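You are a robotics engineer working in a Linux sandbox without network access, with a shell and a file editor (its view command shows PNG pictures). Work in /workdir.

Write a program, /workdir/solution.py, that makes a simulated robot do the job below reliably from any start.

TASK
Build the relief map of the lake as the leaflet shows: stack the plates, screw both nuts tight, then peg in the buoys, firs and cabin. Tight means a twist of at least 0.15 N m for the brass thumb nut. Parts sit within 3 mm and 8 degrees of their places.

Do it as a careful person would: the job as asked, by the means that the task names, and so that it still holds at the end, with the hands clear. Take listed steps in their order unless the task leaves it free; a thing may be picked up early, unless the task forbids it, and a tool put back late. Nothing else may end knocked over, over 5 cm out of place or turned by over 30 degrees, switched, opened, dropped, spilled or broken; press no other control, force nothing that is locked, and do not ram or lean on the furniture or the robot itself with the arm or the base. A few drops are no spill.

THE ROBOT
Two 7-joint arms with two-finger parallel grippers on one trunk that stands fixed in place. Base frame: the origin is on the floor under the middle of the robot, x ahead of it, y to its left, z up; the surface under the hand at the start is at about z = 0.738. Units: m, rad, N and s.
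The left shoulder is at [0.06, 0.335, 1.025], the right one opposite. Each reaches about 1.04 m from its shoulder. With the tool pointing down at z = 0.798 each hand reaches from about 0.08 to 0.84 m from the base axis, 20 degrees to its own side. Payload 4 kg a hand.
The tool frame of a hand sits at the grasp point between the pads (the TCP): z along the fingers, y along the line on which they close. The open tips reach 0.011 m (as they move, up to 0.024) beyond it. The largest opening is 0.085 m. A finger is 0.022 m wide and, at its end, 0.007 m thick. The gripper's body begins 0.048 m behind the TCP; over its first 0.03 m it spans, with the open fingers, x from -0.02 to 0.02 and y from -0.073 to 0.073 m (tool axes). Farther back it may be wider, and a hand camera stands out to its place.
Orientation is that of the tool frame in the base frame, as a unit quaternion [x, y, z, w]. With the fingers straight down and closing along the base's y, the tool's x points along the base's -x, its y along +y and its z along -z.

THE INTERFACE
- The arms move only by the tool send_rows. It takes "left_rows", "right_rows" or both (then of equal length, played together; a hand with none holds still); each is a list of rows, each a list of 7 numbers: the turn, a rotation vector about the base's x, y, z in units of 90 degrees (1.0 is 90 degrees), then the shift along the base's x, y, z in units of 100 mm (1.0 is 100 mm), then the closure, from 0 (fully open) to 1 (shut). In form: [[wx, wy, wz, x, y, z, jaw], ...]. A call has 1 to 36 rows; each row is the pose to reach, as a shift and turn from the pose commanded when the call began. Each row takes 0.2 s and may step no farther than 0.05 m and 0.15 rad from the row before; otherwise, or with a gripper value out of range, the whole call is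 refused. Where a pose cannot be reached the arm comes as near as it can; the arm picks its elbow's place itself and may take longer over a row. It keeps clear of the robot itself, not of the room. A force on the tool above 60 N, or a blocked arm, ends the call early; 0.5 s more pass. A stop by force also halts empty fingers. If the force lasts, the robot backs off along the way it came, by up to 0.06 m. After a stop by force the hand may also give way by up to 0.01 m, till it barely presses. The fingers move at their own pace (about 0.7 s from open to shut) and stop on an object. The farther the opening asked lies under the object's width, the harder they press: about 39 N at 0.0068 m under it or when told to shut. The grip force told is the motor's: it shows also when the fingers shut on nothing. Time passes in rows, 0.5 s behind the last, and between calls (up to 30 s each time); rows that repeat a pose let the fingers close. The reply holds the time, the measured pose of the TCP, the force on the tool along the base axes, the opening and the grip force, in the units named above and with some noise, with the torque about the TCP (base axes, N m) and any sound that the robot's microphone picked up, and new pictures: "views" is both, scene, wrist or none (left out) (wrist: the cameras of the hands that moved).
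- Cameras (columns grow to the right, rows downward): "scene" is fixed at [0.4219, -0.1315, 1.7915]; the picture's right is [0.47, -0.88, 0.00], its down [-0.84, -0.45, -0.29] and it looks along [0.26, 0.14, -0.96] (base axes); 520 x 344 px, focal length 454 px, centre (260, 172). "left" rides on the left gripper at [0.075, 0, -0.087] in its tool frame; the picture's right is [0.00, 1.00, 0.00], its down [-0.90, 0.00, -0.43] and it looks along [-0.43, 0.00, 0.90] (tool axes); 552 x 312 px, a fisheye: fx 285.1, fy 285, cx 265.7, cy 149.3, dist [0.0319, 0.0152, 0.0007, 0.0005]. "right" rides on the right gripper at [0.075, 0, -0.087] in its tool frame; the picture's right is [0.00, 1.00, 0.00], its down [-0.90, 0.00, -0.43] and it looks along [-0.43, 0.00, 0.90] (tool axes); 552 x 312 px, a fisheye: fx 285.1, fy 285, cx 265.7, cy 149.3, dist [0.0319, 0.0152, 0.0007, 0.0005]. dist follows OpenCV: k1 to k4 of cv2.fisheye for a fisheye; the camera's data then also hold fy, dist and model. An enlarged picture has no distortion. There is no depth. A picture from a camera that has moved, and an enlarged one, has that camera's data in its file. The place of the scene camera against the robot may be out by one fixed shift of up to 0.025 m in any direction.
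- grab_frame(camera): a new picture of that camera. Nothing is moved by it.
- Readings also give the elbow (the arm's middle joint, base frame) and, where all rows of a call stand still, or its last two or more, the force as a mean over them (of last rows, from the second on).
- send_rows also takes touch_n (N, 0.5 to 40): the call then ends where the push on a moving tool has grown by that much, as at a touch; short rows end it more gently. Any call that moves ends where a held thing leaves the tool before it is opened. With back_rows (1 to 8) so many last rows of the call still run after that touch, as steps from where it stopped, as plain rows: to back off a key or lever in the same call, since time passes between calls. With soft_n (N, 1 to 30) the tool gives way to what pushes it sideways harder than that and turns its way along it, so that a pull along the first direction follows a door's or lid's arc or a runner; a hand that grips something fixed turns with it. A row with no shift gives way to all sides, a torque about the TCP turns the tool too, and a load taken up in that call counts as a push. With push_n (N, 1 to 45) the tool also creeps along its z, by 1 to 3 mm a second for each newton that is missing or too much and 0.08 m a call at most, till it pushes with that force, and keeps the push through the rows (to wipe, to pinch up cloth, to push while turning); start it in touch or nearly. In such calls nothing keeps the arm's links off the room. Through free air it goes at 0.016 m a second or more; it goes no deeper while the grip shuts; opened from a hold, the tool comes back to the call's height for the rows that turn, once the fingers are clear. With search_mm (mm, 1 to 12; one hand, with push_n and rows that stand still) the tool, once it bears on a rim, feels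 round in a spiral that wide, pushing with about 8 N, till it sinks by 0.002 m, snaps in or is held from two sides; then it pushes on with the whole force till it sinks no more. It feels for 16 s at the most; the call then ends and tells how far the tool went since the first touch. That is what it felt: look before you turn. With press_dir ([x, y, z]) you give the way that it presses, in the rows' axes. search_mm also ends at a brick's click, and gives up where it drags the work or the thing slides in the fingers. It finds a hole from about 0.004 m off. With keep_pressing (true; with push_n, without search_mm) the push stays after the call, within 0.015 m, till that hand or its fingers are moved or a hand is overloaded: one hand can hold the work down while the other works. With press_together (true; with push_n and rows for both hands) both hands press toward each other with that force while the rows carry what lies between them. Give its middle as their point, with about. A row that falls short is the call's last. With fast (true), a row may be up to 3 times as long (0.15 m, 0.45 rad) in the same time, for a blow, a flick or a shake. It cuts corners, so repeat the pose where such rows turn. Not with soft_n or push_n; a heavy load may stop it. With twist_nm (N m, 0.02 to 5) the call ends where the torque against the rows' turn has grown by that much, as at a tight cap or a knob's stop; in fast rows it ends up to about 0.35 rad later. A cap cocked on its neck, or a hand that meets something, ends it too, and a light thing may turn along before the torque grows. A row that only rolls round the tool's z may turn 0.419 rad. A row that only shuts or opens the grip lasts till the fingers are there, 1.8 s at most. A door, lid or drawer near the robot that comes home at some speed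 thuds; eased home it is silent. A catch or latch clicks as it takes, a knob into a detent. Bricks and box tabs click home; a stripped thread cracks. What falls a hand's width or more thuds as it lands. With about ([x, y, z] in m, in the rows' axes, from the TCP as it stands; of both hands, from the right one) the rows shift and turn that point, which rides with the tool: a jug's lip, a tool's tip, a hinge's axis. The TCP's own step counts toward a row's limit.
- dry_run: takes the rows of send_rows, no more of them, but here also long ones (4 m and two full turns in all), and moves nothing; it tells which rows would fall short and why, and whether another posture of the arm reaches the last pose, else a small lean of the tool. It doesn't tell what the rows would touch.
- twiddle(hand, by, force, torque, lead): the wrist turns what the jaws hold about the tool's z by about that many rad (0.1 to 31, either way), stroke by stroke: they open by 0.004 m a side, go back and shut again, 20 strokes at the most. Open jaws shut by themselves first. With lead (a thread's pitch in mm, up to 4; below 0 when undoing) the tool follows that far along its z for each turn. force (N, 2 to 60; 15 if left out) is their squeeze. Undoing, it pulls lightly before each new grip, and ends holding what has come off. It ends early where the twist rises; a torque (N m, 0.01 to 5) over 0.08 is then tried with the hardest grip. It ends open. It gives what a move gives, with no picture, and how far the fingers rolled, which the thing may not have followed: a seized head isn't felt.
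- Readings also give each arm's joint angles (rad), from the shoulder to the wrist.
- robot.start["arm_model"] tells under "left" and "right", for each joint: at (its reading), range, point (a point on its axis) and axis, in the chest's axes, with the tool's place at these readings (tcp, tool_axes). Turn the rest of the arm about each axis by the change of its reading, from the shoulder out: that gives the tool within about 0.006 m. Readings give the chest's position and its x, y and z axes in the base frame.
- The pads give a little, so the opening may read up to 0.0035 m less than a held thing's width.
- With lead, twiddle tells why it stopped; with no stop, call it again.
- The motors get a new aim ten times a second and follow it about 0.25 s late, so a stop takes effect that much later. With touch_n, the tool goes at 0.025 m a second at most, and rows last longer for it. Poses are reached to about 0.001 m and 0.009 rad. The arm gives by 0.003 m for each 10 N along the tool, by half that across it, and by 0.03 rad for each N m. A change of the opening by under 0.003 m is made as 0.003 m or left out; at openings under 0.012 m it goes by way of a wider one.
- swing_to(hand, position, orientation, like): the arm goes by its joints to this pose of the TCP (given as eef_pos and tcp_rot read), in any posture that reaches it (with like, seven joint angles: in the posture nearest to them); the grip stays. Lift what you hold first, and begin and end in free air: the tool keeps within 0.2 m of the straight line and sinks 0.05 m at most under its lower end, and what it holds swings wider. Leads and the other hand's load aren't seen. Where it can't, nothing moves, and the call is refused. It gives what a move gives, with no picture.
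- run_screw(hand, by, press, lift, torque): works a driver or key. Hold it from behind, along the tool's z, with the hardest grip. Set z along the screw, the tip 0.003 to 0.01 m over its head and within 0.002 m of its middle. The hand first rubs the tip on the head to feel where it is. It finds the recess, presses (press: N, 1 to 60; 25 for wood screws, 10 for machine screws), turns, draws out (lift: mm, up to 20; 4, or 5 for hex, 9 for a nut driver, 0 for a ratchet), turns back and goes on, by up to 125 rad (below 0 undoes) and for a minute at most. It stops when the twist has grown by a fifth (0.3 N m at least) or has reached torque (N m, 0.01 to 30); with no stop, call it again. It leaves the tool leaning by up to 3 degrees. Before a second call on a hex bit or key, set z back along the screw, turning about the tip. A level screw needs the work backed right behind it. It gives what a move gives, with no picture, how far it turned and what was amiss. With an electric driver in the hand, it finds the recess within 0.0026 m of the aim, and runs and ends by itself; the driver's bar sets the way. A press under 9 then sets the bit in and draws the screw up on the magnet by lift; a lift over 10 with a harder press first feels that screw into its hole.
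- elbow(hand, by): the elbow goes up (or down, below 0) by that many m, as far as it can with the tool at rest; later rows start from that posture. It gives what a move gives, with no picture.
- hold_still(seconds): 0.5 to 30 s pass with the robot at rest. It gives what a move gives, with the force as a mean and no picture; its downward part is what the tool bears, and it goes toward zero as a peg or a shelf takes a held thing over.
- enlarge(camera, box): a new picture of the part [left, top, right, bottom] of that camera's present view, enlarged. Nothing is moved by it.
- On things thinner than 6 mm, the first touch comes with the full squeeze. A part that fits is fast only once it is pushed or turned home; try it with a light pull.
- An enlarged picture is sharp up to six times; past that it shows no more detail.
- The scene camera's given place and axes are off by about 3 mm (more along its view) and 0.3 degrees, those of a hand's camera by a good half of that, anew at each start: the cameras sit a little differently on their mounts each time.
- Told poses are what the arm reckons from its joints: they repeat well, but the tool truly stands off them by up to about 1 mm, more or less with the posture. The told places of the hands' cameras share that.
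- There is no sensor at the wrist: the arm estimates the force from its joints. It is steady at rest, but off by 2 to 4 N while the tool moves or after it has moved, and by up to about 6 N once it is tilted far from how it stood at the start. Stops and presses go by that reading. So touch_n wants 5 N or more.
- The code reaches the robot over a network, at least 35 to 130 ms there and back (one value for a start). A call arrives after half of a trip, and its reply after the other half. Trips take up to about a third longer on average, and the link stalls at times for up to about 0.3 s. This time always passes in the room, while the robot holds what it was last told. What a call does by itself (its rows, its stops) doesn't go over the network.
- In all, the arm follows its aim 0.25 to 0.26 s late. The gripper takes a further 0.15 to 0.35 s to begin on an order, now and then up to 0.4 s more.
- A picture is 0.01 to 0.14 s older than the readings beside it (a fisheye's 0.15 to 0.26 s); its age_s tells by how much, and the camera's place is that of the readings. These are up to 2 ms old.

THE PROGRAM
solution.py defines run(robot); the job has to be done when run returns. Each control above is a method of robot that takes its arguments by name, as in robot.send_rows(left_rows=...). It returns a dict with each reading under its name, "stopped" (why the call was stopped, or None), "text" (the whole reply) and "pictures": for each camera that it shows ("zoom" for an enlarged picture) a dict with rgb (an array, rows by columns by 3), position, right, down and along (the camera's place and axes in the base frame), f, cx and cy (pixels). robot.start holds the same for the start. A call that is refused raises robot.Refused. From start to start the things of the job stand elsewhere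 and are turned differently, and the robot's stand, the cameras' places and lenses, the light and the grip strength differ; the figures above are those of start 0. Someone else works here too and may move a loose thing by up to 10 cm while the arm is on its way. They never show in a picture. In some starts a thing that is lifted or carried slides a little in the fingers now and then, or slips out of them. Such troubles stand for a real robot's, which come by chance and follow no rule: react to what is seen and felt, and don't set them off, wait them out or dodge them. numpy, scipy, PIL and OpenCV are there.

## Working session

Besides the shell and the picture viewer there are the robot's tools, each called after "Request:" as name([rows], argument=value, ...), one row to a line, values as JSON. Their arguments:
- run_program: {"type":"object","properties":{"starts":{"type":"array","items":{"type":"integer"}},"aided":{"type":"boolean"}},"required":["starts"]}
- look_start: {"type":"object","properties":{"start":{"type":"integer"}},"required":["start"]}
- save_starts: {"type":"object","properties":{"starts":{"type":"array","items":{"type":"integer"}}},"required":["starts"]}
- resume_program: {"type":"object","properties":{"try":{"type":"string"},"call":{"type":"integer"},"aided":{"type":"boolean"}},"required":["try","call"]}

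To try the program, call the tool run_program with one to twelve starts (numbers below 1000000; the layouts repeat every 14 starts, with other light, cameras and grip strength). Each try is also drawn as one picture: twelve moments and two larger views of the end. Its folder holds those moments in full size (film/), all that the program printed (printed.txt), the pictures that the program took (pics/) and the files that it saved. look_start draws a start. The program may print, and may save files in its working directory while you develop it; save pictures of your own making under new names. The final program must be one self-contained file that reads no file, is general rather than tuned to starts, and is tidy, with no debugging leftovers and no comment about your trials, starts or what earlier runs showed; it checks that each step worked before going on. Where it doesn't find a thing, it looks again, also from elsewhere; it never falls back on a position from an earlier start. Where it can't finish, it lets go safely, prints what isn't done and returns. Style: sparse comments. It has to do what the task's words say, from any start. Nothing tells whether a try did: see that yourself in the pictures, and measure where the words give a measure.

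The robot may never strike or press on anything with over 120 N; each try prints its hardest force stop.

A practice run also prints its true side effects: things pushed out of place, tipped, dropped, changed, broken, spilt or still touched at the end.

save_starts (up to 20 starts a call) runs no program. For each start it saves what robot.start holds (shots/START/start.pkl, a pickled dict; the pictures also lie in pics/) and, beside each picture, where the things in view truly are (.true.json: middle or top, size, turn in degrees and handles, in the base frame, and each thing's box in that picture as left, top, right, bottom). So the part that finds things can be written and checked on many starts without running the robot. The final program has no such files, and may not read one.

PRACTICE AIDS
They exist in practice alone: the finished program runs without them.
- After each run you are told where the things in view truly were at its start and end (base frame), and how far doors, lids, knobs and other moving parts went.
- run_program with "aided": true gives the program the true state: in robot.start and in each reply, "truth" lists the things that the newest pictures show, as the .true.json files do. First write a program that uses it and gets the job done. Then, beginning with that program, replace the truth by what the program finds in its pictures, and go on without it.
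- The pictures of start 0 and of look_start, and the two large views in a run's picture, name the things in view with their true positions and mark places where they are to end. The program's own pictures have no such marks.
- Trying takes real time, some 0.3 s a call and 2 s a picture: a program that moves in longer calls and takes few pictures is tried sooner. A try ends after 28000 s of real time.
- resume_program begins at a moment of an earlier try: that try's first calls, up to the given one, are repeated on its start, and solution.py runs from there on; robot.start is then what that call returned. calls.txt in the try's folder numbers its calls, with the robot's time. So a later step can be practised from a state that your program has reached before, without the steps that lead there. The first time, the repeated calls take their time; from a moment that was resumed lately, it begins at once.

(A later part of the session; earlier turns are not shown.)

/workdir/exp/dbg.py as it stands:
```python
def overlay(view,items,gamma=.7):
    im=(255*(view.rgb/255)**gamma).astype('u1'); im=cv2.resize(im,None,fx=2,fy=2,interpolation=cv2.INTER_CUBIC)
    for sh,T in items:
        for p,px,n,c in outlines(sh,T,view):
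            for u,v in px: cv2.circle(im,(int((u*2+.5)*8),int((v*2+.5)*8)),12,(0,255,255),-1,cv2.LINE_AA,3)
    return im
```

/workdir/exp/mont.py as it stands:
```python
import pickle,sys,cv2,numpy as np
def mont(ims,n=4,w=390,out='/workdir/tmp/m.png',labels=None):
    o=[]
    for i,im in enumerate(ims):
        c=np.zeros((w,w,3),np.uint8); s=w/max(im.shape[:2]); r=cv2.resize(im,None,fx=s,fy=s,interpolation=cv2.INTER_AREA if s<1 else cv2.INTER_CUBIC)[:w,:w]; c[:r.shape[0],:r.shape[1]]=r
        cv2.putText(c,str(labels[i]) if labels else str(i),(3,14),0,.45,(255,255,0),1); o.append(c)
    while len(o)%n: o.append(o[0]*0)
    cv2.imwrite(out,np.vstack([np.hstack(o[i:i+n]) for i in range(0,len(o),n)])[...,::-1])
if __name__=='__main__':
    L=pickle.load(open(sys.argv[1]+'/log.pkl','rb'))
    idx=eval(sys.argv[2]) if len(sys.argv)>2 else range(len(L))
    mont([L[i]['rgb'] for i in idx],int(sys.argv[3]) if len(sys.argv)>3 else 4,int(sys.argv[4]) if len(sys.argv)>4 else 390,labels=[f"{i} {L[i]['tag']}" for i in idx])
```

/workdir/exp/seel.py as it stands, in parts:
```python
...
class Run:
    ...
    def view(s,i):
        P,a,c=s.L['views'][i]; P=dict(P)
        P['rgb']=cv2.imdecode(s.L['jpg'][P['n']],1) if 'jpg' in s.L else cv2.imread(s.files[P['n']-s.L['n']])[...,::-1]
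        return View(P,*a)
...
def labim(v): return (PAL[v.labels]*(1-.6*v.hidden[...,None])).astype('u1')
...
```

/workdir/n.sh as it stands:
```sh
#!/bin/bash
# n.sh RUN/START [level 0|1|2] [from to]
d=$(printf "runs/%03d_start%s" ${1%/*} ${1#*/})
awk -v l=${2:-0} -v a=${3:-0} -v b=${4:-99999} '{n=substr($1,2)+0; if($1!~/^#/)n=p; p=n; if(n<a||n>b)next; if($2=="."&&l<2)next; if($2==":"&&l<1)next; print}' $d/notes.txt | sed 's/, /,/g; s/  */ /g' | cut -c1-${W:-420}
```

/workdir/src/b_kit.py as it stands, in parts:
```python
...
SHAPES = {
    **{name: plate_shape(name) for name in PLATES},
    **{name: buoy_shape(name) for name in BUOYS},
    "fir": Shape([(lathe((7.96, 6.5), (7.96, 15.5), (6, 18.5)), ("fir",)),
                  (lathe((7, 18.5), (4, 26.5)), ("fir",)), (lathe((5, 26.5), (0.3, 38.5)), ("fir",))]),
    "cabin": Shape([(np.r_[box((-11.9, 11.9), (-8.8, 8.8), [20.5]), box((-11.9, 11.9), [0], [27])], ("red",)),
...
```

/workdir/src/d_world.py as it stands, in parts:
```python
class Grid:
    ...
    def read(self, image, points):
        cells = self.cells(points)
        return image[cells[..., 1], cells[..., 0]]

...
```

Request:
run_program(starts=[1,2,4,5,8,10,11])

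```text
start 1: the program ran to its end; ended at 806 s after 403 calls; force stops 0; side effects: none; picture: runs/018_start1/film.png
truly, at the start (base frame, m): purple contour plate middle [0.773, 0.362, 0.746], turned -94.0 degrees; blue contour plate middle [0.455, -0.16, 0.746], turned 17.0 degrees; teal contour plate middle [0.536, 0.373, 0.746], turned -102.0 degrees; green contour plate middle [0.766, -0.132, 0.746], turned -79.0 degrees; red buoy peg middle [0.827, 0.122, 0.759], turned -87.0 degrees; red buoy peg middle [0.537, 0.364, 0.748], turned -177.0 degrees; yellow buoy peg middle [0.631, 0.316, 0.748], turned -95.0 degrees; yellow buoy peg middle [0.831, -0.205, 0.767], turned -88.0 degrees; white buoy peg middle [0.573, 0.243, 0.748], turned 161.0 degrees; white buoy peg middle [0.581, 0.303, 0.767], turned -172.0 degrees; little fir middle [0.623, 0.109, 0.761], turned -56.0 degrees; little fir middle [0.621, -0.097, 0.761], turned -121.0 degrees; little fir middle [0.633, -0.034, 0.761], turned 80.0 degrees; little cabin middle [0.516, -0.143, 0.763], turned -106.0 degrees; brass thumb nut middle [0.674, -0.325, 0.749], turned -103.0 degrees; brass thumb nut middle [0.617, -0.295, 0.749], turned -115.0 degrees
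truly, at the end (base frame, m): purple contour plate middle [0.722, 0.118, 0.76], turned -92.0 degrees; blue contour plate middle [0.723, 0.118, 0.768], turned -91.0 degrees; teal contour plate middle [0.723, 0.118, 0.776], turned -92.0 degrees; green contour plate middle [0.388, -0.078, 0.746], turned 8.0 degrees; red buoy peg middle [0.575, 0.194, 0.766], turned -124.0 degrees; red buoy peg middle [0.537, 0.364, 0.748], turned -177.0 degrees; yellow buoy peg middle [0.631, 0.316, 0.748], turned -95.0 degrees; yellow buoy peg middle [0.536, 0.21, 0.766], turned -49.0 degrees; white buoy peg middle [0.503, 0.132, 0.766], turned -122.0 degrees; white buoy peg middle [0.542, 0.116, 0.766], turned 166.0 degrees; little fir middle [0.519, 0.171, 0.768], turned -64.0 degrees; little fir middle [0.621, -0.097, 0.761], turned -121.0 degrees; little fir middle [0.633, -0.034, 0.761], turned 80.0 degrees; little cabin middle [0.72, 0.361, 0.756], turned -90.0 degrees; brass thumb nut middle [0.674, -0.325, 0.749], turned -103.0 degrees; brass thumb nut middle [0.617, -0.295, 0.749], turned -115.0 degrees
Not done: stacking the green plate, tightening a nut, tightening a nut, pegging a white buoy into the purple plate, pegging a red buoy into the blue p

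start 2: the program ran to its end; ended at 770 s after 343 calls; force stops 0; side effects: none; picture: runs/018_start2/film.png
truly, at the start (base frame, m): purple contour plate middle [0.765, 0.38, 0.748], turned -93.0 degrees; blue contour plate middle [0.558, -0.143, 0.748], turned -62.0 degrees; teal contour plate middle [0.456, 0.39, 0.748], turned -112.0 degrees; green contour plate middle [0.762, -0.125, 0.748], turned -92.0 degrees; red buoy peg middle [0.708, 0.457, 0.769], turned 108.0 degrees; red buoy peg middle [0.616, -0.222, 0.769], turned 72.0 degrees; yellow buoy peg middle [0.77, -0.048, 0.769], turned 60.0 degrees; yellow buoy peg middle [0.624, 0.058, 0.761], turned 148.0 degrees; white buoy peg middle [0.668, 0.261, 0.761], turned -52.0 degrees; white buoy peg middle [0.935, 0.406, 0.761], turned -50.0 degrees; little fir middle [0.672, -0.147, 0.752], turned -55.0 degrees; little fir middle [0.515, 0.033, 0.77], turned -50.0 degrees; little fir middle [0.614, 0.387, 0.763], turned -126.0 degrees; little cabin middle [0.709, 0.343, 0.765], turned -6.0 degrees; brass thumb nut middle [0.668, -0.303, 0.751], turned -89.0 degrees; brass thumb nut middle [0.453, -0.309, 0.751], turned 44.0 degrees
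truly, at the end (base frame, m): purple contour plate middle [0.728, 0.109, 0.762], turned -89.0 degrees; blue contour plate middle [0.727, 0.109, 0.77], turned -89.0 degrees; teal contour plate middle [0.728, 0.108, 0.778], turned -89.0 degrees; green contour plate middle [0.762, -0.125, 0.748], turned -92.0 degrees; red buoy peg middle [0.527, 0.156, 0.768], turned 71.0 degrees; red buoy peg middle [0.646, 0.129, 0.75], turned -26.0 degrees; yellow buoy peg middle [0.633, 0.147, 0.75], turned -7.0 degrees; yellow buoy peg middle [0.576, -0.007, 0.75], turned 64.0 degrees; white buoy peg middle [0.668, 0.261, 0.761], turned -52.0 degrees; white buoy peg middle [0.935, 0.406, 0.761], turned -50.0 degrees; little fir middle [0.672, -0.147, 0.752], turned -54.0 degrees; little fir middle [0.525, -0.073, 0.751], turned 130.0 degrees; little fir middle [0.614, 0.387, 0.763], turned -126.0 degrees; little cabin middle [0.451, 0.209, 0.757], turned -15.0 degrees; brass thumb nut middle [0.668, -0.303, 0.751], turned -89.0 degrees; brass thumb nut middle [0.453, -0.309, 0.751], turned 44.0 degrees
Not done: stacking the green plate, tightening a nut, tightening a nut, pegging a white buoy into the purple plate, pegging a red buoy into the blue p

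start 4: the program ran to its end; ended at 599 s after 329 calls; force stops 0; side effects: relief red1 is still touched; picture: runs/018_start4/film.png
truly, at the start (base frame, m): purple contour plate middle [0.734, 0.444, 0.738], turned -84.0 degrees; blue contour plate middle [0.473, -0.063, 0.738], turned -126.0 degrees; teal contour plate middle [0.505, 0.508, 0.738], turned -44.0 degrees; green contour plate middle [0.732, -0.077, 0.738], turned -81.0 degrees; red buoy peg middle [0.754, 0.373, 0.759], turned -109.0 degrees; red buoy peg middle [0.794, 0.394, 0.759], turned -23.0 degrees; yellow buoy peg middle [0.463, 0.453, 0.759], turned -94.0 degrees; yellow buoy peg middle [0.485, 0.139, 0.751], turned -176.0 degrees; white buoy peg middle [0.431, 0.079, 0.751], turned -151.0 degrees; white buoy peg middle [0.535, 0.418, 0.759], turned -172.0 degrees; little fir middle [0.458, -0.103, 0.761], turned -32.0 degrees; little fir middle [0.766, 0.074, 0.753], turned -93.0 degrees; little fir middle [0.655, -0.215, 0.753], turned -158.0 degrees; little cabin middle [0.425, 0.236, 0.747], turned 149.0 degrees; brass thumb nut middle [0.823, -0.227, 0.741], turned 133.0 degrees; brass thumb nut middle [0.754, -0.225, 0.741], turned 91.0 degrees
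truly, at the end (base frame, m): purple contour plate middle [0.731, 0.216, 0.752], turned -84.0 degrees; blue contour plate middle [0.473, -0.063, 0.738], turned -126.0 degrees; teal contour plate middle [0.505, 0.508, 0.738], turned -44.0 degrees; green contour plate middle [0.732, -0.077, 0.738], turned -81.0 degrees; red buoy peg middle [0.549, 0.117, 0.758], turned -135.0 degrees; red buoy peg middle [0.592, 0.059, 0.813], turned 31.0 degrees; yellow buoy peg middle [0.463, 0.453, 0.759], turned -94.0 degrees; yellow buoy peg middle [0.485, 0.139, 0.751], turned -176.0 degrees; white buoy peg middle [0.431, 0.079, 0.751], turned -151.0 degrees; white buoy peg middle [0.535, 0.418, 0.759], turned -172.0 degrees; little fir middle [0.458, -0.103, 0.761], turned -32.0 degrees; little fir middle [0.655, -0.215, 0.753], turned -158.0 degrees; little cabin middle [0.425, 0.236, 0.747], turned 149.0 degrees; brass thumb nut middle [0.823, -0.227, 0.741], turned 133.0 degrees; brass thumb nut middle [0.754, -0.225, 0.741], turned 91.0 degrees; peg board middle [0.563, 0.202, 0.741], turned -85.0 degrees
Not done: stacking the purple plate, stacking the blue plate, stacking the teal plate, stacking the green plate, tightening a nut, tightening a nut, p

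start 5: the program ran to its end; ended at 2703 s after 1592 calls; force stops 0; side effects: none; picture: runs/018_start5/film.png
truly, at the start (base frame, m): purple contour plate middle [0.75, 0.365, 0.738], turned -93.0 degrees; blue contour plate middle [0.527, -0.169, 0.738], turned -63.0 degrees; teal contour plate middle [0.527, 0.376, 0.738], turned 90.0 degrees; green contour plate middle [0.723, -0.135, 0.738], turned -92.0 degrees; red buoy peg middle [0.539, 0.226, 0.751], turned -149.0 degrees; red buoy peg middle [0.648, 0.356, 0.751], turned 106.0 degrees; yellow buoy peg middle [0.493, -0.139, 0.759], turned 57.0 degrees; yellow buoy peg middle [0.795, -0.062, 0.759], turned -50.0 degrees; white buoy peg middle [0.834, -0.067, 0.751], turned -160.0 degrees; white buoy peg middle [0.727, -0.035, 0.759], turned -7.0 degrees; little fir middle [0.64, 0.463, 0.753], turned 128.0 degrees; little fir middle [0.511, -0.218, 0.761], turned -15.0 degrees; little fir middle [0.711, 0.372, 0.761], turned 137.0 degrees; little cabin middle [0.72, 0.31, 0.755], turned -123.0 degrees; brass thumb nut middle [0.758, -0.3, 0.741], turned 140.0 degrees; brass thumb nut middle [0.558, -0.327, 0.741], turned -85.0 degrees
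truly, at the end (base frame, m): purple contour plate middle [0.713, 0.089, 0.752], turned -90.0 degrees; blue contour plate middle [0.712, 0.089, 0.76], turned -90.0 degrees; teal contour plate middle [0.712, 0.089, 0.768], turned -90.0 degrees; green contour plate middle [0.713, 0.089, 0.776], turned -90.0 degrees; red buoy peg middle [0.45, 0.001, 0.751], turned 137.0 degrees; red buoy peg middle [0.45, 0.06, 0.751], turned 60.0 degrees; yellow buoy peg middle [0.706, 0.034, 0.774], turned 131.0 degrees; white buoy peg middle [0.599, -0.059, 0.751], turned -47.0 degrees; little fir middle [0.64, 0.463, 0.753], turned 128.0 degrees; little fir middle [0.54, -0.06, 0.753], turned -28.0 degrees; little fir middle [0.45, -0.06, 0.753], turned 95.0 degrees; little cabin middle [0.361, -0.18, 0.747], turned -150.0 degrees; brass thumb nut middle [0.767, 0.004, 0.787], turned -92.0 degrees; brass thumb nut middle [0.657, 0.174, 0.787], turned 87.0 degrees
solution.py:912: RuntimeWarning: invalid value encountered in sqrt
  return shifted(T, way * [1, 1, 0] * min(np.sqrt(0.725 ** 2 - way[2] ** 2) / np.hypot(*way[:2]) - 1, 0))
y", line 841, in eased
    rising = np.arange(1, int(steps) + 5)
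                          ~~~^^^^^^^
ValueError: cannot convert float NaN to integer

start 8: the program ran to its end; ended at 1091 s after 546 calls; force stops 0; side effects: none; picture: runs/018_start8/film.png
truly, at the start (base frame, m): purple contour plate middle [0.761, 0.3, 0.747], turned -95.0 degrees; blue contour plate middle [0.558, -0.206, 0.747], turned 81.0 degrees; teal contour plate middle [0.499, 0.336, 0.747], turned -151.0 degrees; green contour plate middle [0.743, -0.207, 0.747], turned -88.0 degrees; red buoy peg middle [0.812, 0.284, 0.768], turned -107.0 degrees; red buoy peg middle [0.69, 0.175, 0.76], turned 9.0 degrees; yellow buoy peg middle [0.822, 0.227, 0.768], turned -146.0 degrees; yellow buoy peg middle [0.584, 0.189, 0.76], turned 55.0 degrees; white buoy peg middle [0.756, -0.207, 0.76], turned 125.0 degrees; white buoy peg middle [0.469, 0.195, 0.76], turned -18.0 degrees; little fir middle [0.594, -0.077, 0.762], turned -17.0 degrees; little fir middle [0.598, -0.19, 0.77], turned 120.0 degrees; little fir middle [0.666, 0.284, 0.762], turned -104.0 degrees; little cabin middle [0.398, -0.04, 0.756], turned 92.0 degrees; brass thumb nut middle [0.612, -0.344, 0.75], turned -110.0 degrees; brass thumb nut middle [0.686, -0.404, 0.75], turned -119.0 degrees
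truly, at the end (base frame, m): purple contour plate middle [0.721, 0.035, 0.761], turned -92.0 degrees; blue contour plate middle [0.522, 0.073, 0.762], turned -7.0 degrees; teal contour plate middle [0.499, 0.336, 0.747], turned -151.0 degrees; green contour plate middle [0.743, -0.207, 0.747], turned -88.0 degrees; red buoy peg middle [0.64, -0.025, 0.749], turned 159.0 degrees; red buoy peg middle [0.61, -0.026, 0.749], turned -118.0 degrees; yellow buoy peg middle [0.538, 0.059, 0.763], turned 170.0 degrees; yellow buoy peg middle [0.584, 0.189, 0.76], turned 55.0 degrees; white buoy peg middle [0.756, -0.207, 0.76], turned 125.0 degrees; white buoy peg middle [0.469, 0.195, 0.76], turned -18.0 degrees; little fir middle [0.594, -0.077, 0.762], turned -17.0 degrees; little fir middle [0.573, -0.042, 0.769], turned 116.0 degrees; little fir middle [0.504, -0.007, 0.752], turned -179.0 degrees; little cabin middle [0.398, -0.018, 0.754], turned 88.0 degrees; brass thumb nut middle [0.612, -0.344, 0.75], turned -110.0 degrees; brass thumb nut middle [0.686, -0.404, 0.75], turned -119.0 degrees
Not done: stacking the blue plate, stacking the teal plate, stacking the green plate, tightening a nut, tightening a nut, pegging a white buoy into th

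start 10: the program ran to its end; ended at 2105 s after 1296 calls; force stops 0; side effects: none; picture: runs/018_start10/film.png
truly, at the start (base frame, m): purple contour plate middle [0.786, 0.292, 0.75], turned -88.0 degrees; blue contour plate middle [0.572, -0.25, 0.75], turned -93.0 degrees; teal contour plate middle [0.585, 0.283, 0.75], turned -116.0 degrees; green contour plate middle [0.787, -0.286, 0.75], turned -175.0 degrees; red buoy peg middle [0.795, 0.377, 0.771], turned -16.0 degrees; red buoy peg middle [0.851, 0.047, 0.763], turned 127.0 degrees; yellow buoy peg middle [0.685, 0.256, 0.763], turned -35.0 degrees; yellow buoy peg middle [0.616, 0.259, 0.771], turned 60.0 degrees; white buoy peg middle [0.65, -0.057, 0.763], turned -148.0 degrees; white buoy peg middle [0.46, 0.245, 0.763], turned -169.0 degrees; little fir middle [0.67, 0.303, 0.773], turned 90.0 degrees; little fir middle [0.604, -0.345, 0.773], turned 180.0 degrees; little fir middle [0.464, 0.101, 0.765], turned 156.0 degrees; little cabin middle [0.661, -0.192, 0.758], turned 170.0 degrees; brass thumb nut middle [0.689, -0.453, 0.753], turned 113.0 degrees; brass thumb nut middle [0.555, -0.396, 0.753], turned -102.0 degrees
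truly, at the end (base frame, m): purple contour plate middle [0.748, 0.031, 0.764], turned -93.0 degrees; blue contour plate middle [0.749, 0.031, 0.772], turned -93.0 degrees; teal contour plate middle [0.748, 0.031, 0.78], turned -93.0 degrees; green contour plate middle [0.748, 0.032, 0.788], turned -93.0 degrees; red buoy peg middle [0.606, 0.12, 0.77], turned -31.0 degrees; red buoy peg middle [0.847, 0.075, 0.752], turned -173.0 degrees; yellow buoy peg middle [0.685, 0.256, 0.763], turned -35.0 degrees; yellow buoy peg middle [0.603, -0.006, 0.77], turned 44.0 degrees; white buoy peg middle [0.65, -0.057, 0.763], turned -148.0 degrees; white buoy peg middle [0.46, 0.245, 0.763], turned -169.0 degrees; little fir middle [0.867, 0.023, 0.754], turned 178.0 degrees; little fir middle [0.6, -0.048, 0.772], turned -152.0 degrees; little fir middle [0.464, 0.101, 0.765], turned 156.0 degrees; little cabin middle [0.661, -0.192, 0.758], turned 170.0 degrees; brass thumb nut middle [0.697, 0.119, 0.799], turned -115.0 degrees; brass thumb nut middle [0.555, -0.396, 0.753], turned -102.0 degrees
Not done: tightening a nut, tightening a nut, pegging a white buoy into the purple plate, pegging a red buoy into the blue plate, pegging a yellow buo

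start 11: the program ran to its end; ended at 1170 s after 591 calls; force stops 0; side effects: none; picture: runs/018_start11/film.png
truly, at the start (base frame, m): purple contour plate middle [0.741, 0.312, 0.738], turned -100.0 degrees; blue contour plate middle [0.571, -0.248, 0.738], turned -89.0 degrees; teal contour plate middle [0.492, 0.258, 0.738], turned -166.0 degrees; green contour plate middle [0.732, -0.241, 0.738], turned -90.0 degrees; red buoy peg middle [0.611, -0.122, 0.74], turned -1.0 degrees; red buoy peg middle [0.503, 0.096, 0.751], turned 152.0 degrees; yellow buoy peg middle [0.621, -0.103, 0.751], turned 102.0 degrees; yellow buoy peg middle [0.605, -0.28, 0.759], turned 56.0 degrees; white buoy peg middle [0.478, 0.054, 0.751], turned -4.0 degrees; white buoy peg middle [0.578, 0.314, 0.759], turned -63.0 degrees; little fir middle [0.69, 0.275, 0.761], turned -138.0 degrees; little fir middle [0.732, -0.26, 0.741], turned 127.0 degrees; little fir middle [0.716, -0.105, 0.753], turned -149.0 degrees; little cabin middle [0.561, 0.165, 0.748], turned -119.0 degrees; brass thumb nut middle [0.442, -0.324, 0.741], turned -14.0 degrees; brass thumb nut middle [0.743, -0.489, 0.741], turned -58.0 degrees
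truly, at the end (base frame, m): purple contour plate middle [0.74, 0.026, 0.752], turned -89.0 degrees; blue contour plate middle [0.74, 0.026, 0.76], turned -89.0 degrees; teal contour plate middle [0.741, 0.025, 0.785], turned -89.0 degrees; green contour plate middle [0.732, -0.241, 0.738], turned -90.0 degrees; red buoy peg middle [0.611, -0.122, 0.74], turned -1.0 degrees; red buoy peg middle [0.503, 0.096, 0.751], turned 152.0 degrees; yellow buoy peg middle [0.621, -0.103, 0.751], turned 102.0 degrees; yellow buoy peg middle [0.597, -0.019, 0.758], turned 85.0 degrees; white buoy peg middle [0.478, 0.054, 0.751], turned -4.0 degrees; white buoy peg middle [0.597, 0.024, 0.758], turned -92.0 degrees; little fir middle [0.554, 0.065, 0.76], turned -166.0 degrees; little fir middle [0.732, -0.26, 0.741], turned 127.0 degrees; little fir middle [0.556, -0.061, 0.76], turned 167.0 degrees; little cabin middle [0.561, 0.165, 0.748], turned -119.0 degrees; brass thumb nut middle [0.442, -0.324, 0.741], turned -14.0 degrees; brass thumb nut middle [0.743, -0.489, 0.741], turned -58.0 degrees
Not done: stacking the teal plate, stacking the green plate, tightening a nut, tightening a nut, pegging a white buoy into the purple plate, pegging a
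```

```bash
cd /workdir; for s in 1 2 4 5 8 10 11; do echo "== $s"; ./n.sh 18/$s 0 | grep -E "TROUBLE|run:" | cut -c1-110 | head -14; done
```

```text
== 1
#207 TROUBLE the green plate has moved
#245 TROUBLE the green plate has slipped
#315 TROUBLE there is no way to grip the green plate
#337 TROUBLE there is no way to grip the green plate
#359 TROUBLE there is no way to grip the green plate
#381 TROUBLE there is no way to grip the green plate
== 2
#190 TROUBLE there is no way to grip the fir
#212 TROUBLE there is no way to grip the fir
#255 TROUBLE there is no way to grip the fir
#277 TROUBLE there is no way to grip the red buoy
#299 TROUBLE there is no way to grip the red buoy
#321 TROUBLE there is no way to grip the red buoy
== 4
#104 TROUBLE the purple plate has slipped
#176 TROUBLE the purple plate has moved
#245 TROUBLE swing_to was refused: it found no way there; nothing moved
#288 TROUBLE there is no way to grip the purple plate
#321 TROUBLE swing_to was refused: it found no way there; nothing moved
#322 TROUBLE the left hand did not arrive: out of reach
#323 TROUBLE swing_to was refused: it found no way there; nothing moved
#324 TROUBLE the left hand did not arrive: out of reach
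#325 TROUBLE swing_to was refused: it found no way there; nothing moved
#326 TROUBLE the left hand did not arrive: out of reach
#327 TROUBLE swing_to was refused: it found no way there; nothing moved
#328 TROUBLE the left hand did not arrive: out of reach
#329 TROUBLE swing_to was refused: it found no way there; nothing moved
== 5
#1322 TROUBLE the fir does not go in
#1368 TROUBLE the green board is not where it was
#1413 TROUBLE the green board is not where it was
#1458 TROUBLE the green board is not where it was
#1503 TROUBLE the green board is not where it was
#1570 TROUBLE there is no way to grip the white buoy
#1592 run:1774 run:1692 run:1680 g:1748 survey:1352 sweep:1336 travel:1308 rise:1303 move:940 line:848 eased:8
== 8
#68 TROUBLE there is no way to grip the purple plate
#90 TROUBLE there is no way to grip the purple plate
#215 TROUBLE the right hand did not arrive: stopped in row 18 (right hand): the held thing left the tool; the 
#257 TROUBLE there is no way to grip the red buoy
#319 TROUBLE there is no way to grip the red buoy
#356 TROUBLE swing_to was refused: it found no way there; nothing moved
#422 TROUBLE there is no way to grip the red buoy
#484 TROUBLE there is no way to grip the red buoy
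== 10
#630 TROUBLE the nut is not tight
#753 TROUBLE the nut is not tight
#978 TROUBLE the nut is not tight
#1129 TROUBLE the green board is not where it was
#1195 TROUBLE the green board is not where it was
#1232 TROUBLE swing_to was refused: it found no way there; nothing moved
== 11
#173 TROUBLE the teal board is not where it was
#239 TROUBLE the teal board is not where it was
#327 TROUBLE the teal board is not where it was
#393 TROUBLE the teal board is not where it was
#461 TROUBLE the teal board is not where it was
#529 TROUBLE the teal board is not where it was
```

```bash
cd /workdir && for s in 1 2 4 5 8 10 11; do d=runs/018_start$s; echo $s $(ls $d/pics | grep -c png) $(stat -c %y $d/notes.txt $d/film.png $(ls $d/pics/*png | head -1) $(ls $d/pics/*png | tail -1) | cut -c12-19); done; stat -c %y runs/017_start0/notes.txt runs/016_start0/notes.txt runs/017_start0/solution.py| cut -c12-19; W=150 ./n.sh 18/1 0 130 320 | grep -v -E "refine_part|survey|RECOVER"
```

```text
1 175 01:42:37 00:00:00 00:00:00 00:00:00
2 155 01:58:38 00:00:00 00:00:00 00:00:00
4 164 01:38:38 00:00:00 00:00:00 00:00:00
5 378 02:32:25 00:00:00 00:00:00 00:00:00
8 282 02:00:50 00:00:00 00:00:00 00:00:00
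10 336 02:14:34 00:00:00 00:00:00 00:00:00
11 305 01:49:15 00:00:00 00:00:00 00:00:00
01:23:10
00:35:03
00:38:03
#140 press 0.0012 10 = 0.0004 0s
#143 plan teal@[537,374,743] = [left c1.5 g0.8 w29 h78 l-10 -> base [667,121] h88 l-10] 0s
#147 TAKE teal@[536,373,742] [left c1.3 g0.6 w27 h-102 l-0 -> base [666,107] h-92 l-0]
#163 press 0.0012 10 = -0.0003 0s
#165 press 0.0030 12 = -0.0003 0s
#171 STACK green
#171 CLEAR_AWAY yellow@[832,-203,744]
#171 plan yellow@[832,-203,744] = [right c0.5 g0.4 w12 h14 l20 -> rack [533,206] h52 l20] 1s
#176 TAKE yellow@[831,-204,750] [right c0.5 g0.4 w12 h15 l20 -> rack [533,206] h52 l20]
#190 press 0.0012 10 = 0.0050 0s
#196 press 0.0012 10 = 0.0001 0s
#199 plan green@[766,-133,742] = [right c2.3 g1.1 w23 h11 l15 -> base [715,29] h-2 l15] 0s
#203 TAKE green@[766,-132,742] [right c2.0 g1.6 w23 h11 l20 -> base [715,29] h-2 l20]
#207 TROUBLE the green plate has moved
#230 world 0.742 purple@[722,119,756] blue@[723,119,764] teal@[723,118,772] green@[818,-218,743] base@[723,118,744] rack@[523,125,742] leaflet@[864,20
#230 STACK green
#230 plan green@[818,-218,743] = [right c2.2 g1.7 w23 h11 l25 -> base [715,30] h-2 l25] 0s
#234 TAKE green@[817,-217,742] [right c2.8 g1.5 w23 h11 l15 -> base [715,30] h-2 l15]
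#245 TROUBLE the green plate has slipped
#249 press 0.0010 6 = 0.0042 0s
#273 world 0.7419 purple@[722,119,756] blue@[723,119,763] teal@[723,118,771] green@[389,-77,740] base@[723,118,743] rack@[523,125,742] leaflet@[864,20
#273 STACK green
#273 CLEAR_AWAY red@[827,123,742]
#273 plan red@[827,123,742] = [left c0.7 g0.4 w12 h-14 l20 -> rack [570,201] h-53 l20] 1s
#277 TAKE red@[827,122,742] [left c0.7 g0.4 w12 h-15 l20 -> rack [570,201] h-53 l20]
#291 press 0.0012 10 = 0.0003 0s
#294 CLEAR_AWAY fir@[623,110,742]
#294 plan fir@[623,110,742] = [left c0.7 g0.6 w16 h-15 l0 -> rack [519,171] h-23 l0] 2s
#298 TAKE fir@[623,109,743] [left c0.7 g0.6 w16 h-15 l-0 -> rack [519,171] h-23 l0]
#312 press 0.0012 10 = -0.0001 0s
#315 TROUBLE there is no way to grip the green plate
```

```bash
cd /workdir && W=130 ./n.sh 18/1 2 236 246; W=130 ./n.sh 18/4 2 95 105; W=130 ./n.sh 18/4 0 104 325 | grep -v -E "refine_part|survey|RECOVER"
```

```text
#236 . r rows9 t 470.4 [828.0,-304.9,829.9] F [1.5,-1.4,-0.2] T [0.04,0.3,0.01] w 31.6 0.1 
#237 . r rows18 {'touch_n': 12} t 474.6 [828.7,-305.2,770.1] F [1.7,-2.0,2.1] T [-0.01,0.33,0.22] w 31.6 0.1 
#238 : fit 73 fit_near_hand green [96] q0.94 d[-0.4,-0.0,0.3] r[-0.1,-0.2,0.0]
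#239 . r rows2 t 476.3 [828.8,-305.2,770.5] F [1.5,-2.0,2.2] T [-0.06,0.28,0.21] w 22.0 35.9 
#240 . r rows10 t 478.9 [828.8,-305.1,837.4] F [2.1,-2.5,-0.7] T [-0.01,0.33,-0.12] w 22.0 35.5 
#241 . r rows16 t 482.7 [714.6,-0.9,856.7] F [3.7,-2.1,-0.8] T [-0.08,0.45,-0.02] w 21.6 35.5 
#243 . r rows8 t 485.0 [716.4,59.6,856.2] F [3.7,-3.4,0.5] T [0.19,0.41,-0.01] w 21.6 35.9 
#245 : fit 74 fit_near_hand green [99] q0.00 d[0.0,0.0,0.0] r[0.0,0.0,0.0]
#245 TROUBLE the green plate has slipped
#245 RECOVER
#246 . l rows2 t 486.4 [300.0,420.1,1030.0] F [-1.5,1.1,0.5] T [0.05,-0.26,0.11] w 85.2 0.1 
#95 . l rows7 {'touch_n': 12} t 176.4 [682.5,194.4,817.4] F [0.6,-0.1,-0.3] T [-0.07,0.23,0.18] w 49.9 40.5 
#96 : fit 38 fit_near_hand purple [45] q0.95 d[-0.0,-0.2,0.1] r[-0.1,0.0,0.0]
#97 . l rows13 {'touch_n': 10} t 179.8 [683.3,194.0,812.7] F [-1.1,-0.2,7.2] T [0.04,0.04,0.25] w 49.9 40.3 
#97 press 0.0012 10 = 0.0048 0s
#98 : fit 39 fit_near_hand purple [46] q0.96 d[0.1,0.3,-0.1] r[0.5,0.1,-0.0]
#99 . l rows7 t 182.0 [682.5,195.3,817.7] F [2.7,0.5,-2.4] T [0.09,0.45,0.27] w 49.5 37.0 
#100 : fit 40 fit_near_hand purple [47] q0.93 d[0.1,-0.3,-2.2] r[-1.5,1.4,-0.0]
#101 . l rows7 {'touch_n': 12} t 184.2 [681.1,197.2,818.5] F [0.1,-0.6,-2.6] T [0.3,0.2,0.06] w 49.5 37.5 
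#102 : fit 41 fit_near_hand purple [48] q0.93 d[0.0,0.0,-0.2] r[-0.1,0.1,0.0]
#103 . l rows13 {'touch_n': 10} t 187.9 [681.1,197.7,808.6] F [0.4,-1.4,0.0] T [0.24,-0.02,0.29] w 23.0 2.1 stopped in row 13 (lef
#103 . TEXT {"left joints allow a turn about the tool's z of": [2.269,-4.363],'stopped in row 13 (left hand)': 'the held thing lef
#103 press 0.0012 10 = -0.0000 0s
#104 : fit 42 fit_near_hand purple [49] q0.00 d[0.0,0.0,0.0] r[-0.0,0.0,0.0]
#104 TROUBLE the purple plate has slipped
#104 RECOVER
#105 . l rows2 t 189.5 [681.2,197.6,808.6] F [0.6,-1.4,0.0] T [0.25,-0.01,0.3] w 28.1 0.0 
#104 TROUBLE the purple plate has slipped
#167 world 0.7347 purple@[732,216,749] blue@[474,-65,734] teal@[505,506,733] green@[733,-78,735] base@[727,216,735] rack@[563,201,
#167 STACK purple
#167 plan purple@[732,216,749] = [left c2.3 g0.9 w54 h-85 l1 -> base [685,199] h-85 l0] 0s
#171 TAKE purple@[732,217,748] [left c2.0 g1.1 w54 h-85 l20 -> base [685,204] h-85 l20]
#176 TROUBLE the purple plate has moved
#239 world 0.7346 purple@[732,215,748]tilt55 blue@[474,-65,734] teal@[505,506,733] green@[733,-78,735] base@[727,216,735] rack@[56
#239 STACK purple
#239 plan purple@[732,215,748]tilt55 = [left c2.6 g0.5 w64 h-87 l2 -> base [765,212] h-85 l5] 0s
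#245 TROUBLE swing_to was refused: it found no way there; nothing moved
#288 world 0.7347 purple@[732,215,748]tilt82 blue@[474,-65,735] teal@[505,506,733] green@[733,-78,735] base@[903,-600,735] rack@[5
#288 STACK purple
#288 TROUBLE there is no way to grip the purple plate
#310 world 0.7344 purple@[732,215,748]tilt87 blue@[474,-65,734] teal@[505,506,734] green@[733,-78,735] base@[904,-601,734] rack@[5
#310 STACK purple
#310 CLEAR_AWAY red@[539,241,742]
#310 plan red@[539,241,742] = [left c0.5 g0.3 w12 h-90 l0 -> rack [588,121] h-25 l0] 1s
#314 TAKE red@[538,242,741] [left c0.5 g0.3 w12 h-89 l-0 -> rack [591,120] h-25 l0]
#321 TROUBLE swing_to was refused: it found no way there; nothing moved
#322 TROUBLE the left hand did not arrive: out of reach
#323 TROUBLE swing_to was refused: it found no way there; nothing moved
#324 TROUBLE the left hand did not arrive: out of reach
#325 TROUBLE swing_to was refused: it found no way there; nothing moved
```

```bash
cd /workdir && cat > exp/vw.py <<'E'
"""vw.py cols width RUN/START:view,view ... (f = film frame index)"""
exec(open('/workdir/exp/seel.py').read())
ims=[];lab=[]
for a in sys.argv[3:]:
    R,vs=a.split(':'); r=Run(R)
    for j in vs.split(','):
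        if j[0]=='f': f=sorted(glob.glob(r.dir+'/film/*'))[int(j[1:])]; ims.append(cv2.imread(f)[...,::-1].copy()); lab.append(os.path.basename(f)); continue
        L=j[-1]=='L'; j=j.rstrip('L')
        j=min(range(len(r.L['views'])),key=lambda i:abs(r.L['views'][i][2]-int(j[1:]))) if j[0]=='#' else int(j)
        v=r.view(j); F={f[0]:f for f in r.L['fits'] if j in f[3] and f[0]!='pads'}
        ims.append(labim(v) if L else overlay(v,[(SHAPES[f[0]],f[2]) for f in F.values()])); lab.append(f'{R} v{j} #{r.L["views"][j][2]}')
mont(ims,int(sys.argv[1]),int(sys.argv[2]),labels=lab)
E
python3 exp/vw.py 4 330 18/1:96,99 18/4:45,#176; W=130 ./n.sh 18/4 1 105 176 | grep -E "fit.*(base|purple)"; W=150 ./n.sh 18/4 2 318 322
```

```text
#127 : fit 43 fit_board purple [50,51,52,53,54,55,56,57,58,59,60,61] q0.33 d[2.4,-2.9,0.1] r[0.0,-0.1,0.3]
#127 : fit 44 search_board purple [50,51,52,53] q0.95 d[-0.2,2.8,14.3] r[-0.3,-0.4,-0.4]
#127 : fit 45 search_board purple [50,51,52,53] q0.75 d[-0.1,2.8,13.8] r[-0.7,-0.4,-0.4]
#127 : fit 49 fit_board base [50,51,52,53,54,55,56,57,58,59,60,61] q0.00 d[0.0,0.0,0.0] r[0.0,0.0,0.0]
#127 : fit 50 search_board base [59] q0.09 d[7.9,2.5,-0.0] r[0.0,0.0,0.7]
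#127 : fit 51 search_board base [59] q0.09 d[7.9,2.5,-0.0] r[0.0,0.0,0.7]
#147 : fit 54 fit_board purple [50,51,52,53,54,55,56,57,58,59,60,61,62,63,64,65,66,67,68,69,70,71,72,73] q0.85 d[-0.2,0.2,0.9] r[-
#147 : fit 58 fit_board base [50,51,52,53,54,55,56,57,58,59,60,61,62,63,64,65,66,67,68,69,70,71,72,73] q0.05 d[1.8,-1.0,-1.0] r[0.
#147 : fit 59 search_board base [59,71] q0.21 d[1.1,-5.0,0.0] r[-0.0,-0.0,1.9]
#147 : fit 60 search_board base [59,71] q0.21 d[1.1,-5.0,0.0] r[-0.0,-0.0,1.9]
#167 : fit 63 fit_board purple [50,51,52,53,54,55,56,57,58,59,60,61,62,63,64,65,66,67,68,69,70,71,72,73,74,75,76,77,78,79,80,81,82
#167 : fit 67 fit_board base [50,51,52,53,54,55,56,57,58,59,60,61,62,63,64,65,66,67,68,69,70,71,72,73,74,75,76,77,78,79,80,81,82,8
#167 : fit 68 search_board base [83] q0.12 d[3.4,2.2,-0.0] r[-0.0,-0.0,0.9]
#167 : fit 69 search_board base [83] q0.12 d[3.4,2.2,-0.0] r[-0.0,-0.0,0.9]
#171 : fit 72 fit_board purple [86,87] q0.54 d[0.8,0.9,-1.5] r[0.5,0.4,-0.3]
#176 : fit 73 fit_near_hand purple [88] q0.45 d[1.8,1.4,-2.3] r[-0.6,-1.0,-0.9]
#318 . l rows2 t 587.9 [538.8,241.9,775.0] F [-1.0,0.4,1.1] T [-0.06,0.09,0.1] w 12.1 44.0 
#319 . l rows9 t 590.3 [537.9,241.7,830.8] F [1.3,0.1,-1.6] T [0.01,0.35,0.05] w 12.1 43.5 
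#320 . l rows16 t 594.0 [578.7,93.0,830.5] F [0.2,-0.1,-1.9] T [0.15,0.24,0.07] w 12.1 43.6 
#321 TROUBLE swing_to was refused: it found no way there; nothing moved
#321 RECOVER
#322 . l rows8 t 595.7 [589.2,60.1,830.5] F [-0.5,-0.6,-0.7] T [0.01,-0.03,0.11] w 12.1 43.9 
#322 TROUBLE the left hand did not arrive: out of reach
```

View /workdir/tmp/m.png

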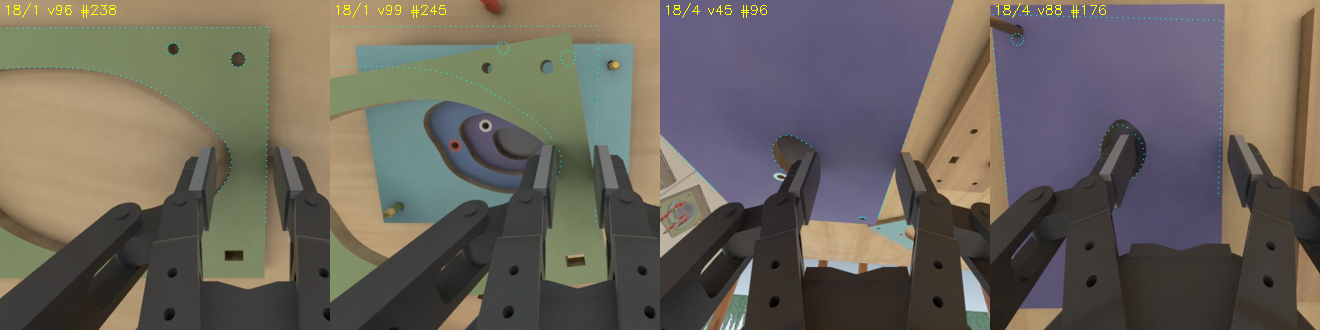

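```bash
cd /workdir && F='refine_part|survey|RECOVER|plan|world'; W=130 ./n.sh 18/2 0 0 260 | grep -v -E "$F"; echo; W=130 ./n.sh 18/8 0 0 260 | grep -v -E "$F"; W=900 ./n.sh 18/2 0 0 30 | grep world;  W=900 ./n.sh 18/8 0 0 30 | grep world
```

```text
#26 STACK purple
#26 CLEAR_AWAY cabin@[708,344,752]
#30 TAKE cabin@[708,344,751] [left c0.2 g0.2 w16 h-6 l5 -> table [448,210] h-15 l5]
#40 press 0.0010 6 = 0.0005 0s
#42 CLEAR_AWAY red@[707,458,752]
#47 TAKE red@[708,458,752] [left c0.2 g0.2 w12 h15 l-0 -> rack [523,159] h-19 l-0]
#61 press 0.0012 10 = 0.0003 0s
#68 TAKE purple@[765,380,744] [left c2.0 g1.1 w54 h-93 l20 -> base [685,100] h-89 l20]
#83 press 0.0012 10 = 0.0002 0s
#85 press 0.0030 12 = 0.0011 0s
#91 STACK blue
#91 CLEAR_AWAY red@[614,-220,752]
#96 TAKE red@[615,-220,753] [right c0.2 g0.2 w12 h16 l-0 -> rack [562,114] h41 l0]
#110 press 0.0012 10 = 0.0004 0s
#118 TAKE blue@[558,-143,744] [left c1.3 g0.9 w40 h-62 l5 -> base [678,101] h-89 l5]
#133 press 0.0012 10 = 0.0000 0s
#135 press 0.0030 12 = 0.0010 0s
#141 STACK teal
#145 TAKE teal@[456,391,744] [left c2.5 g1.5 w48 h-21 l20 -> base [733,185] h1 l20]
#160 press 0.0012 10 = 0.0008 0s
#162 press 0.0030 12 = 0.0111 0s
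#168 STACK green
#168 CLEAR_AWAY yellow@[767,-45,753]
#173 TAKE yellow@[769,-46,751] [right c0.4 g0.4 w12 h15 l15 -> rack [555,68] h40 l15]
#187 press 0.0012 10 = -0.0008 0s
#190 CLEAR_AWAY fir@[656,-155,756]tilt105
#190 TROUBLE there is no way to grip the fir
#212 STACK green
#212 CLEAR_AWAY fir@[656,-155,756]tilt105
#212 TROUBLE there is no way to grip the fir
#234 STACK green
#234 CLEAR_AWAY yellow@[624,58,744]
#238 TAKE yellow@[623,58,744] [left c0.2 g0.2 w12 h-30 l-0 -> rack [557,29] h-35 l-0]
#252 press 0.0012 10 = 0.0002 0s
#255 CLEAR_AWAY fir@[656,-155,756]tilt105
#255 TROUBLE there is no way to grip the fir

#26 STACK purple
#26 CLEAR_AWAY red@[813,284,752]
#30 TAKE red@[812,284,752] [left c0.4 g0.4 w12 h-1 l15 -> rack [571,2] h-33 l15]
#44 press 0.0012 10 = 0.0002 0s
#47 CLEAR_AWAY yellow@[823,226,744]
#51 TAKE yellow@[822,228,751] [left c0.4 g0.4 w12 h-15 l15 -> rack [531,46] h-32 l15]
#65 press 0.0012 10 = 0.0002 0s
#68 TROUBLE there is no way to grip the purple plate
#90 STACK purple
#90 TROUBLE there is no way to grip the purple plate
#112 STACK purple
#112 CLEAR_AWAY red@[691,176,743]
#116 TAKE red@[690,175,743] [left c0.3 g0.3 w12 h14 l-0 -> rack [579,41] h-32 l0]
#130 press 0.0012 10 = 0.0001 0s
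#133 CLEAR_AWAY fir@[667,285,743]
#137 TAKE fir@[666,285,743] [left c0.7 g0.6 w16 h0 l-0 -> rack [534,1] h-32 l0]
#151 press 0.0012 10 = 0.0004 0s
#158 TAKE purple@[761,301,743] [left c2.0 g1.1 w54 h-95 l20 -> base [680,28] h-93 l20]
#173 press 0.0012 10 = 0.0001 0s
#175 press 0.0030 12 = 0.0012 0s
#181 STACK blue
#181 CLEAR_AWAY fir@[597,-190,751]
#186 TAKE fir@[598,-190,751] [right c0.7 g0.6 w16 h14 l-0 -> rack [574,-43] h28 l0]
#200 press 0.0012 10 = 0.0007 0s
#207 TAKE blue@[558,-206,743] [right c3.6 g1.5 w42 h81 l-25 -> base [672,29] h-92 l-25]
#215 TROUBLE the right hand did not arrive: stopped in row 18 (right hand): the held thing left the tool; the commanded pose is no
#257 STACK blue
#257 CLEAR_AWAY red@[633,-41,749]tilt90
#257 TROUBLE there is no way to grip the red buoy
#26 world 0.7442 purple@[764,380,744] blue@[555,-141,744] teal@[455,390,744] green@[759,-122,745] base@[728,108,745] rack@[541,116,744] leaflet@[868,130,744] white@[667,262,744] white@[934,407,744] cabin@[708,344,752] red@[707,458,752] red@[614,-220,752] yellow@[767,-45,753] yellow@[623,59,744] fir@[514,33,752] fir@[613,388,744] fir@[656,-155,756]tilt105 nut@[667,-300,744] nut@[452,-307,744]
#26 world 0.7437 purple@[762,301,744] blue@[557,-206,744] teal@[500,336,744] green@[742,-206,743] base@[723,34,744] rack@[557,42,743] leaflet@[864,-24,744] white@[470,196,744] white@[755,-206,744] cabin@[397,-41,744] red@[813,284,752] red@[691,176,744] yellow@[823,226,744] yellow@[585,189,744] fir@[598,-190,752] fir@[592,-77,744] fir@[667,285,744] nut@[686,-403,744] nut@[613,-344,744]
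```

```bash
cd /workdir && W=900 ./n.sh 18/2 0 200 300 | grep world | cut -c1-5,190-; for s in 1 2 4 5 8 10 11; do echo $s $(grep -c swing_to runs/018_start$s/notes.txt); done; W=150 ./n.sh 18/2 2 240 256; python3 exp/vw.py 3 440 18/2:f7,f8,f9
```

```text
#212 07,744] cabin@[450,210,744] red@[525,157,751] red@[563,112,751] yellow@[560,70,751] yellow@[624,58,744] fir@[613,388,744] fir@[515,32,751] fir@[656,-155,756]tilt105 nut@[667,-300,744] nut@[452,-307,744]
#234 07,744] cabin@[450,209,744] red@[563,112,751] red@[525,157,751] yellow@[561,70,751] yellow@[624,58,744] fir@[515,32,751] fir@[613,388,744] fir@[656,-155,756]tilt105 nut@[667,-300,744] nut@[452,-308,744]
#277 407,744] cabin@[451,209,744] red@[526,157,752] red@[654,145,750]tilt90 yellow@[631,152,744] yellow@[587,-12,750]tilt90 fir@[613,388,744] fir@[656,-155,756]tilt105 fir@[539,-77,756]tilt105 nut@[667,-300,744] nut@[452,-308,744]
#299 262,744] cabin@[450,209,744] red@[526,156,751] red@[654,145,750]tilt90 yellow@[631,151,744] yellow@[587,-12,750]tilt90 fir@[613,388,744] fir@[656,-155,756]tilt105 fir@[539,-77,756]tilt105 nut@[667,-300,744] nut@[452,-307,744]
1 2
2 2
4 10
5 11
8 5
10 5
11 4
#240 . l rows17 {'touch_n': 12} t 512.4 [623.6,59.0,775.7] F [0.3,0.3,0.7] T [0.16,0.02,-0.13] w 19.4 0.1 
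#241 : fit 72 fit_near_hand yellow [102] q0.84 d[-0.0,-0.0,0.0] r[-0.0,0.0,-0.0]
#242 . l rows2 t 514.0 [623.6,58.9,775.8] F [0.3,0.7,0.8] T [0.08,0.03,-0.13] w 11.9 21.9 
#243 . l rows10 t 516.5 [623.3,58.6,838.1] F [0.8,-0.1,-2.0] T [0.16,0.07,-0.22] w 11.9 21.9 
#244 . l rows9 t 518.9 [540.3,3.9,838.2] F [-0.3,0.6,-0.1] T [-0.09,-0.1,-0.29] w 11.9 21.5 
#246 . l rows8 t 521.1 [573.9,53.5,838.0] F [0.3,-0.2,-1.0] T [0.16,-0.06,-0.17] w 11.9 22.0 
#248 : fit 73 fit_near_hand yellow [105] q0.78 d[0.2,-0.1,-0.5] r[0.7,1.0,0.0]
#248 : fit 74 fit_board rack [103,104] q0.98 d[-0.2,0.4,0.7] r[-0.0,0.0,0.0]
#249 . l rows7 t 523.7 [555.8,29.8,838.3] F [0.8,1.2,-0.2] T [-0.02,0.17,-0.1] w 11.9 21.8 
#250 . l rows15 {'touch_n': 12} t 527.3 [555.8,29.6,794.2] F [-0.7,0.3,-0.3] T [-0.04,-0.14,-0.17] w 11.9 22.2 
#251 : fit 75 fit_near_hand yellow [106] q0.92 d[-0.0,0.0,0.0] r[0.0,0.1,0.0]
#252 . l rows13 {'touch_n': 10} t 530.6 [556.2,29.3,785.0] F [0.1,-0.2,0.4] T [0.14,-0.02,-0.08] w 11.9 21.8 
#252 press 0.0012 10 = 0.0002 0s
#253 : fit 76 fit_near_hand yellow [107] q0.87 d[-0.0,0.0,-0.0] r[0.1,0.1,0.0]
#254 . l rows2 t 532.2 [556.3,29.3,785.1] F [0.0,-0.2,0.6] T [0.13,-0.04,-0.08] w 16.9 0.1 
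#255 . l rows11 t 534.9 [555.9,29.6,835.1] F [0.0,-0.5,-0.8] T [0.14,-0.13,-0.28] w 16.9 0.0 
#255 : state 13
#255 CLEAR_AWAY fir@[656,-155,756]tilt105
#255 TROUBLE there is no way to grip the fir
#255 RECOVER
#256 . l rows2 t 566.3 [555.9,29.6,835.1] F [0.0,-0.4,-0.6] T [0.12,-0.15,-0.28] w 21.6 0.0 
```

View /workdir/tmp/m.png

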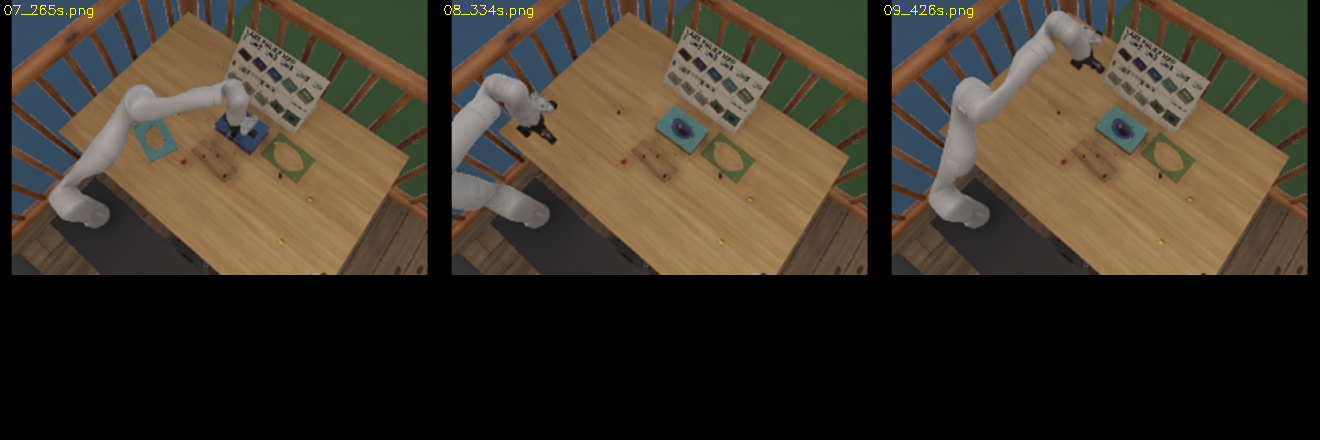

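```bash
cd /workdir && W=900 ./n.sh 18/2 0 200 300 | grep -o -E "rack@[^ ]*"; W=110 ./n.sh 18/2 2 256 262; grep -o "w 1[0-9.]* [0-9][0-9]\.[0-9]" runs/018_start2/notes.txt | awk '{print int($3)}' | sort | uniq -c | tr '\n' ' '; python3 exp/vw.py 4 330 18/2:107,#261,#266,f10
```

```text
rack@[543,114,744]
rack@[543,114,744]
rack@[544,113,744]
rack@[544,113,744]
#256 . l rows2 t 566.3 [555.9,29.6,835.1] F [0.0,-0.4,-0.6] T [0.12,-0.15,-0.28] w 21.6 0.0 
#257 . r rows2 t 567.3 [300.2,-420.2,1029.9] F [0.1,-1.1,-0.5] T [0.09,-0.15,-0.07] w 85.3 0.0 
#257 : state 14
#258 . l rows17 t 571.3 [560.1,300.5,1069.6] F [0.5,-1.3,1.1] T [0.34,-0.17,-0.23] w 85.3 0.0 
#261 . l rows11 t 574.2 [750.5,300.2,1069.6] F [0.6,-1.1,0.9] T [0.18,0.01,-0.12] w 85.3 0.0 
     19 21      15 22 
```

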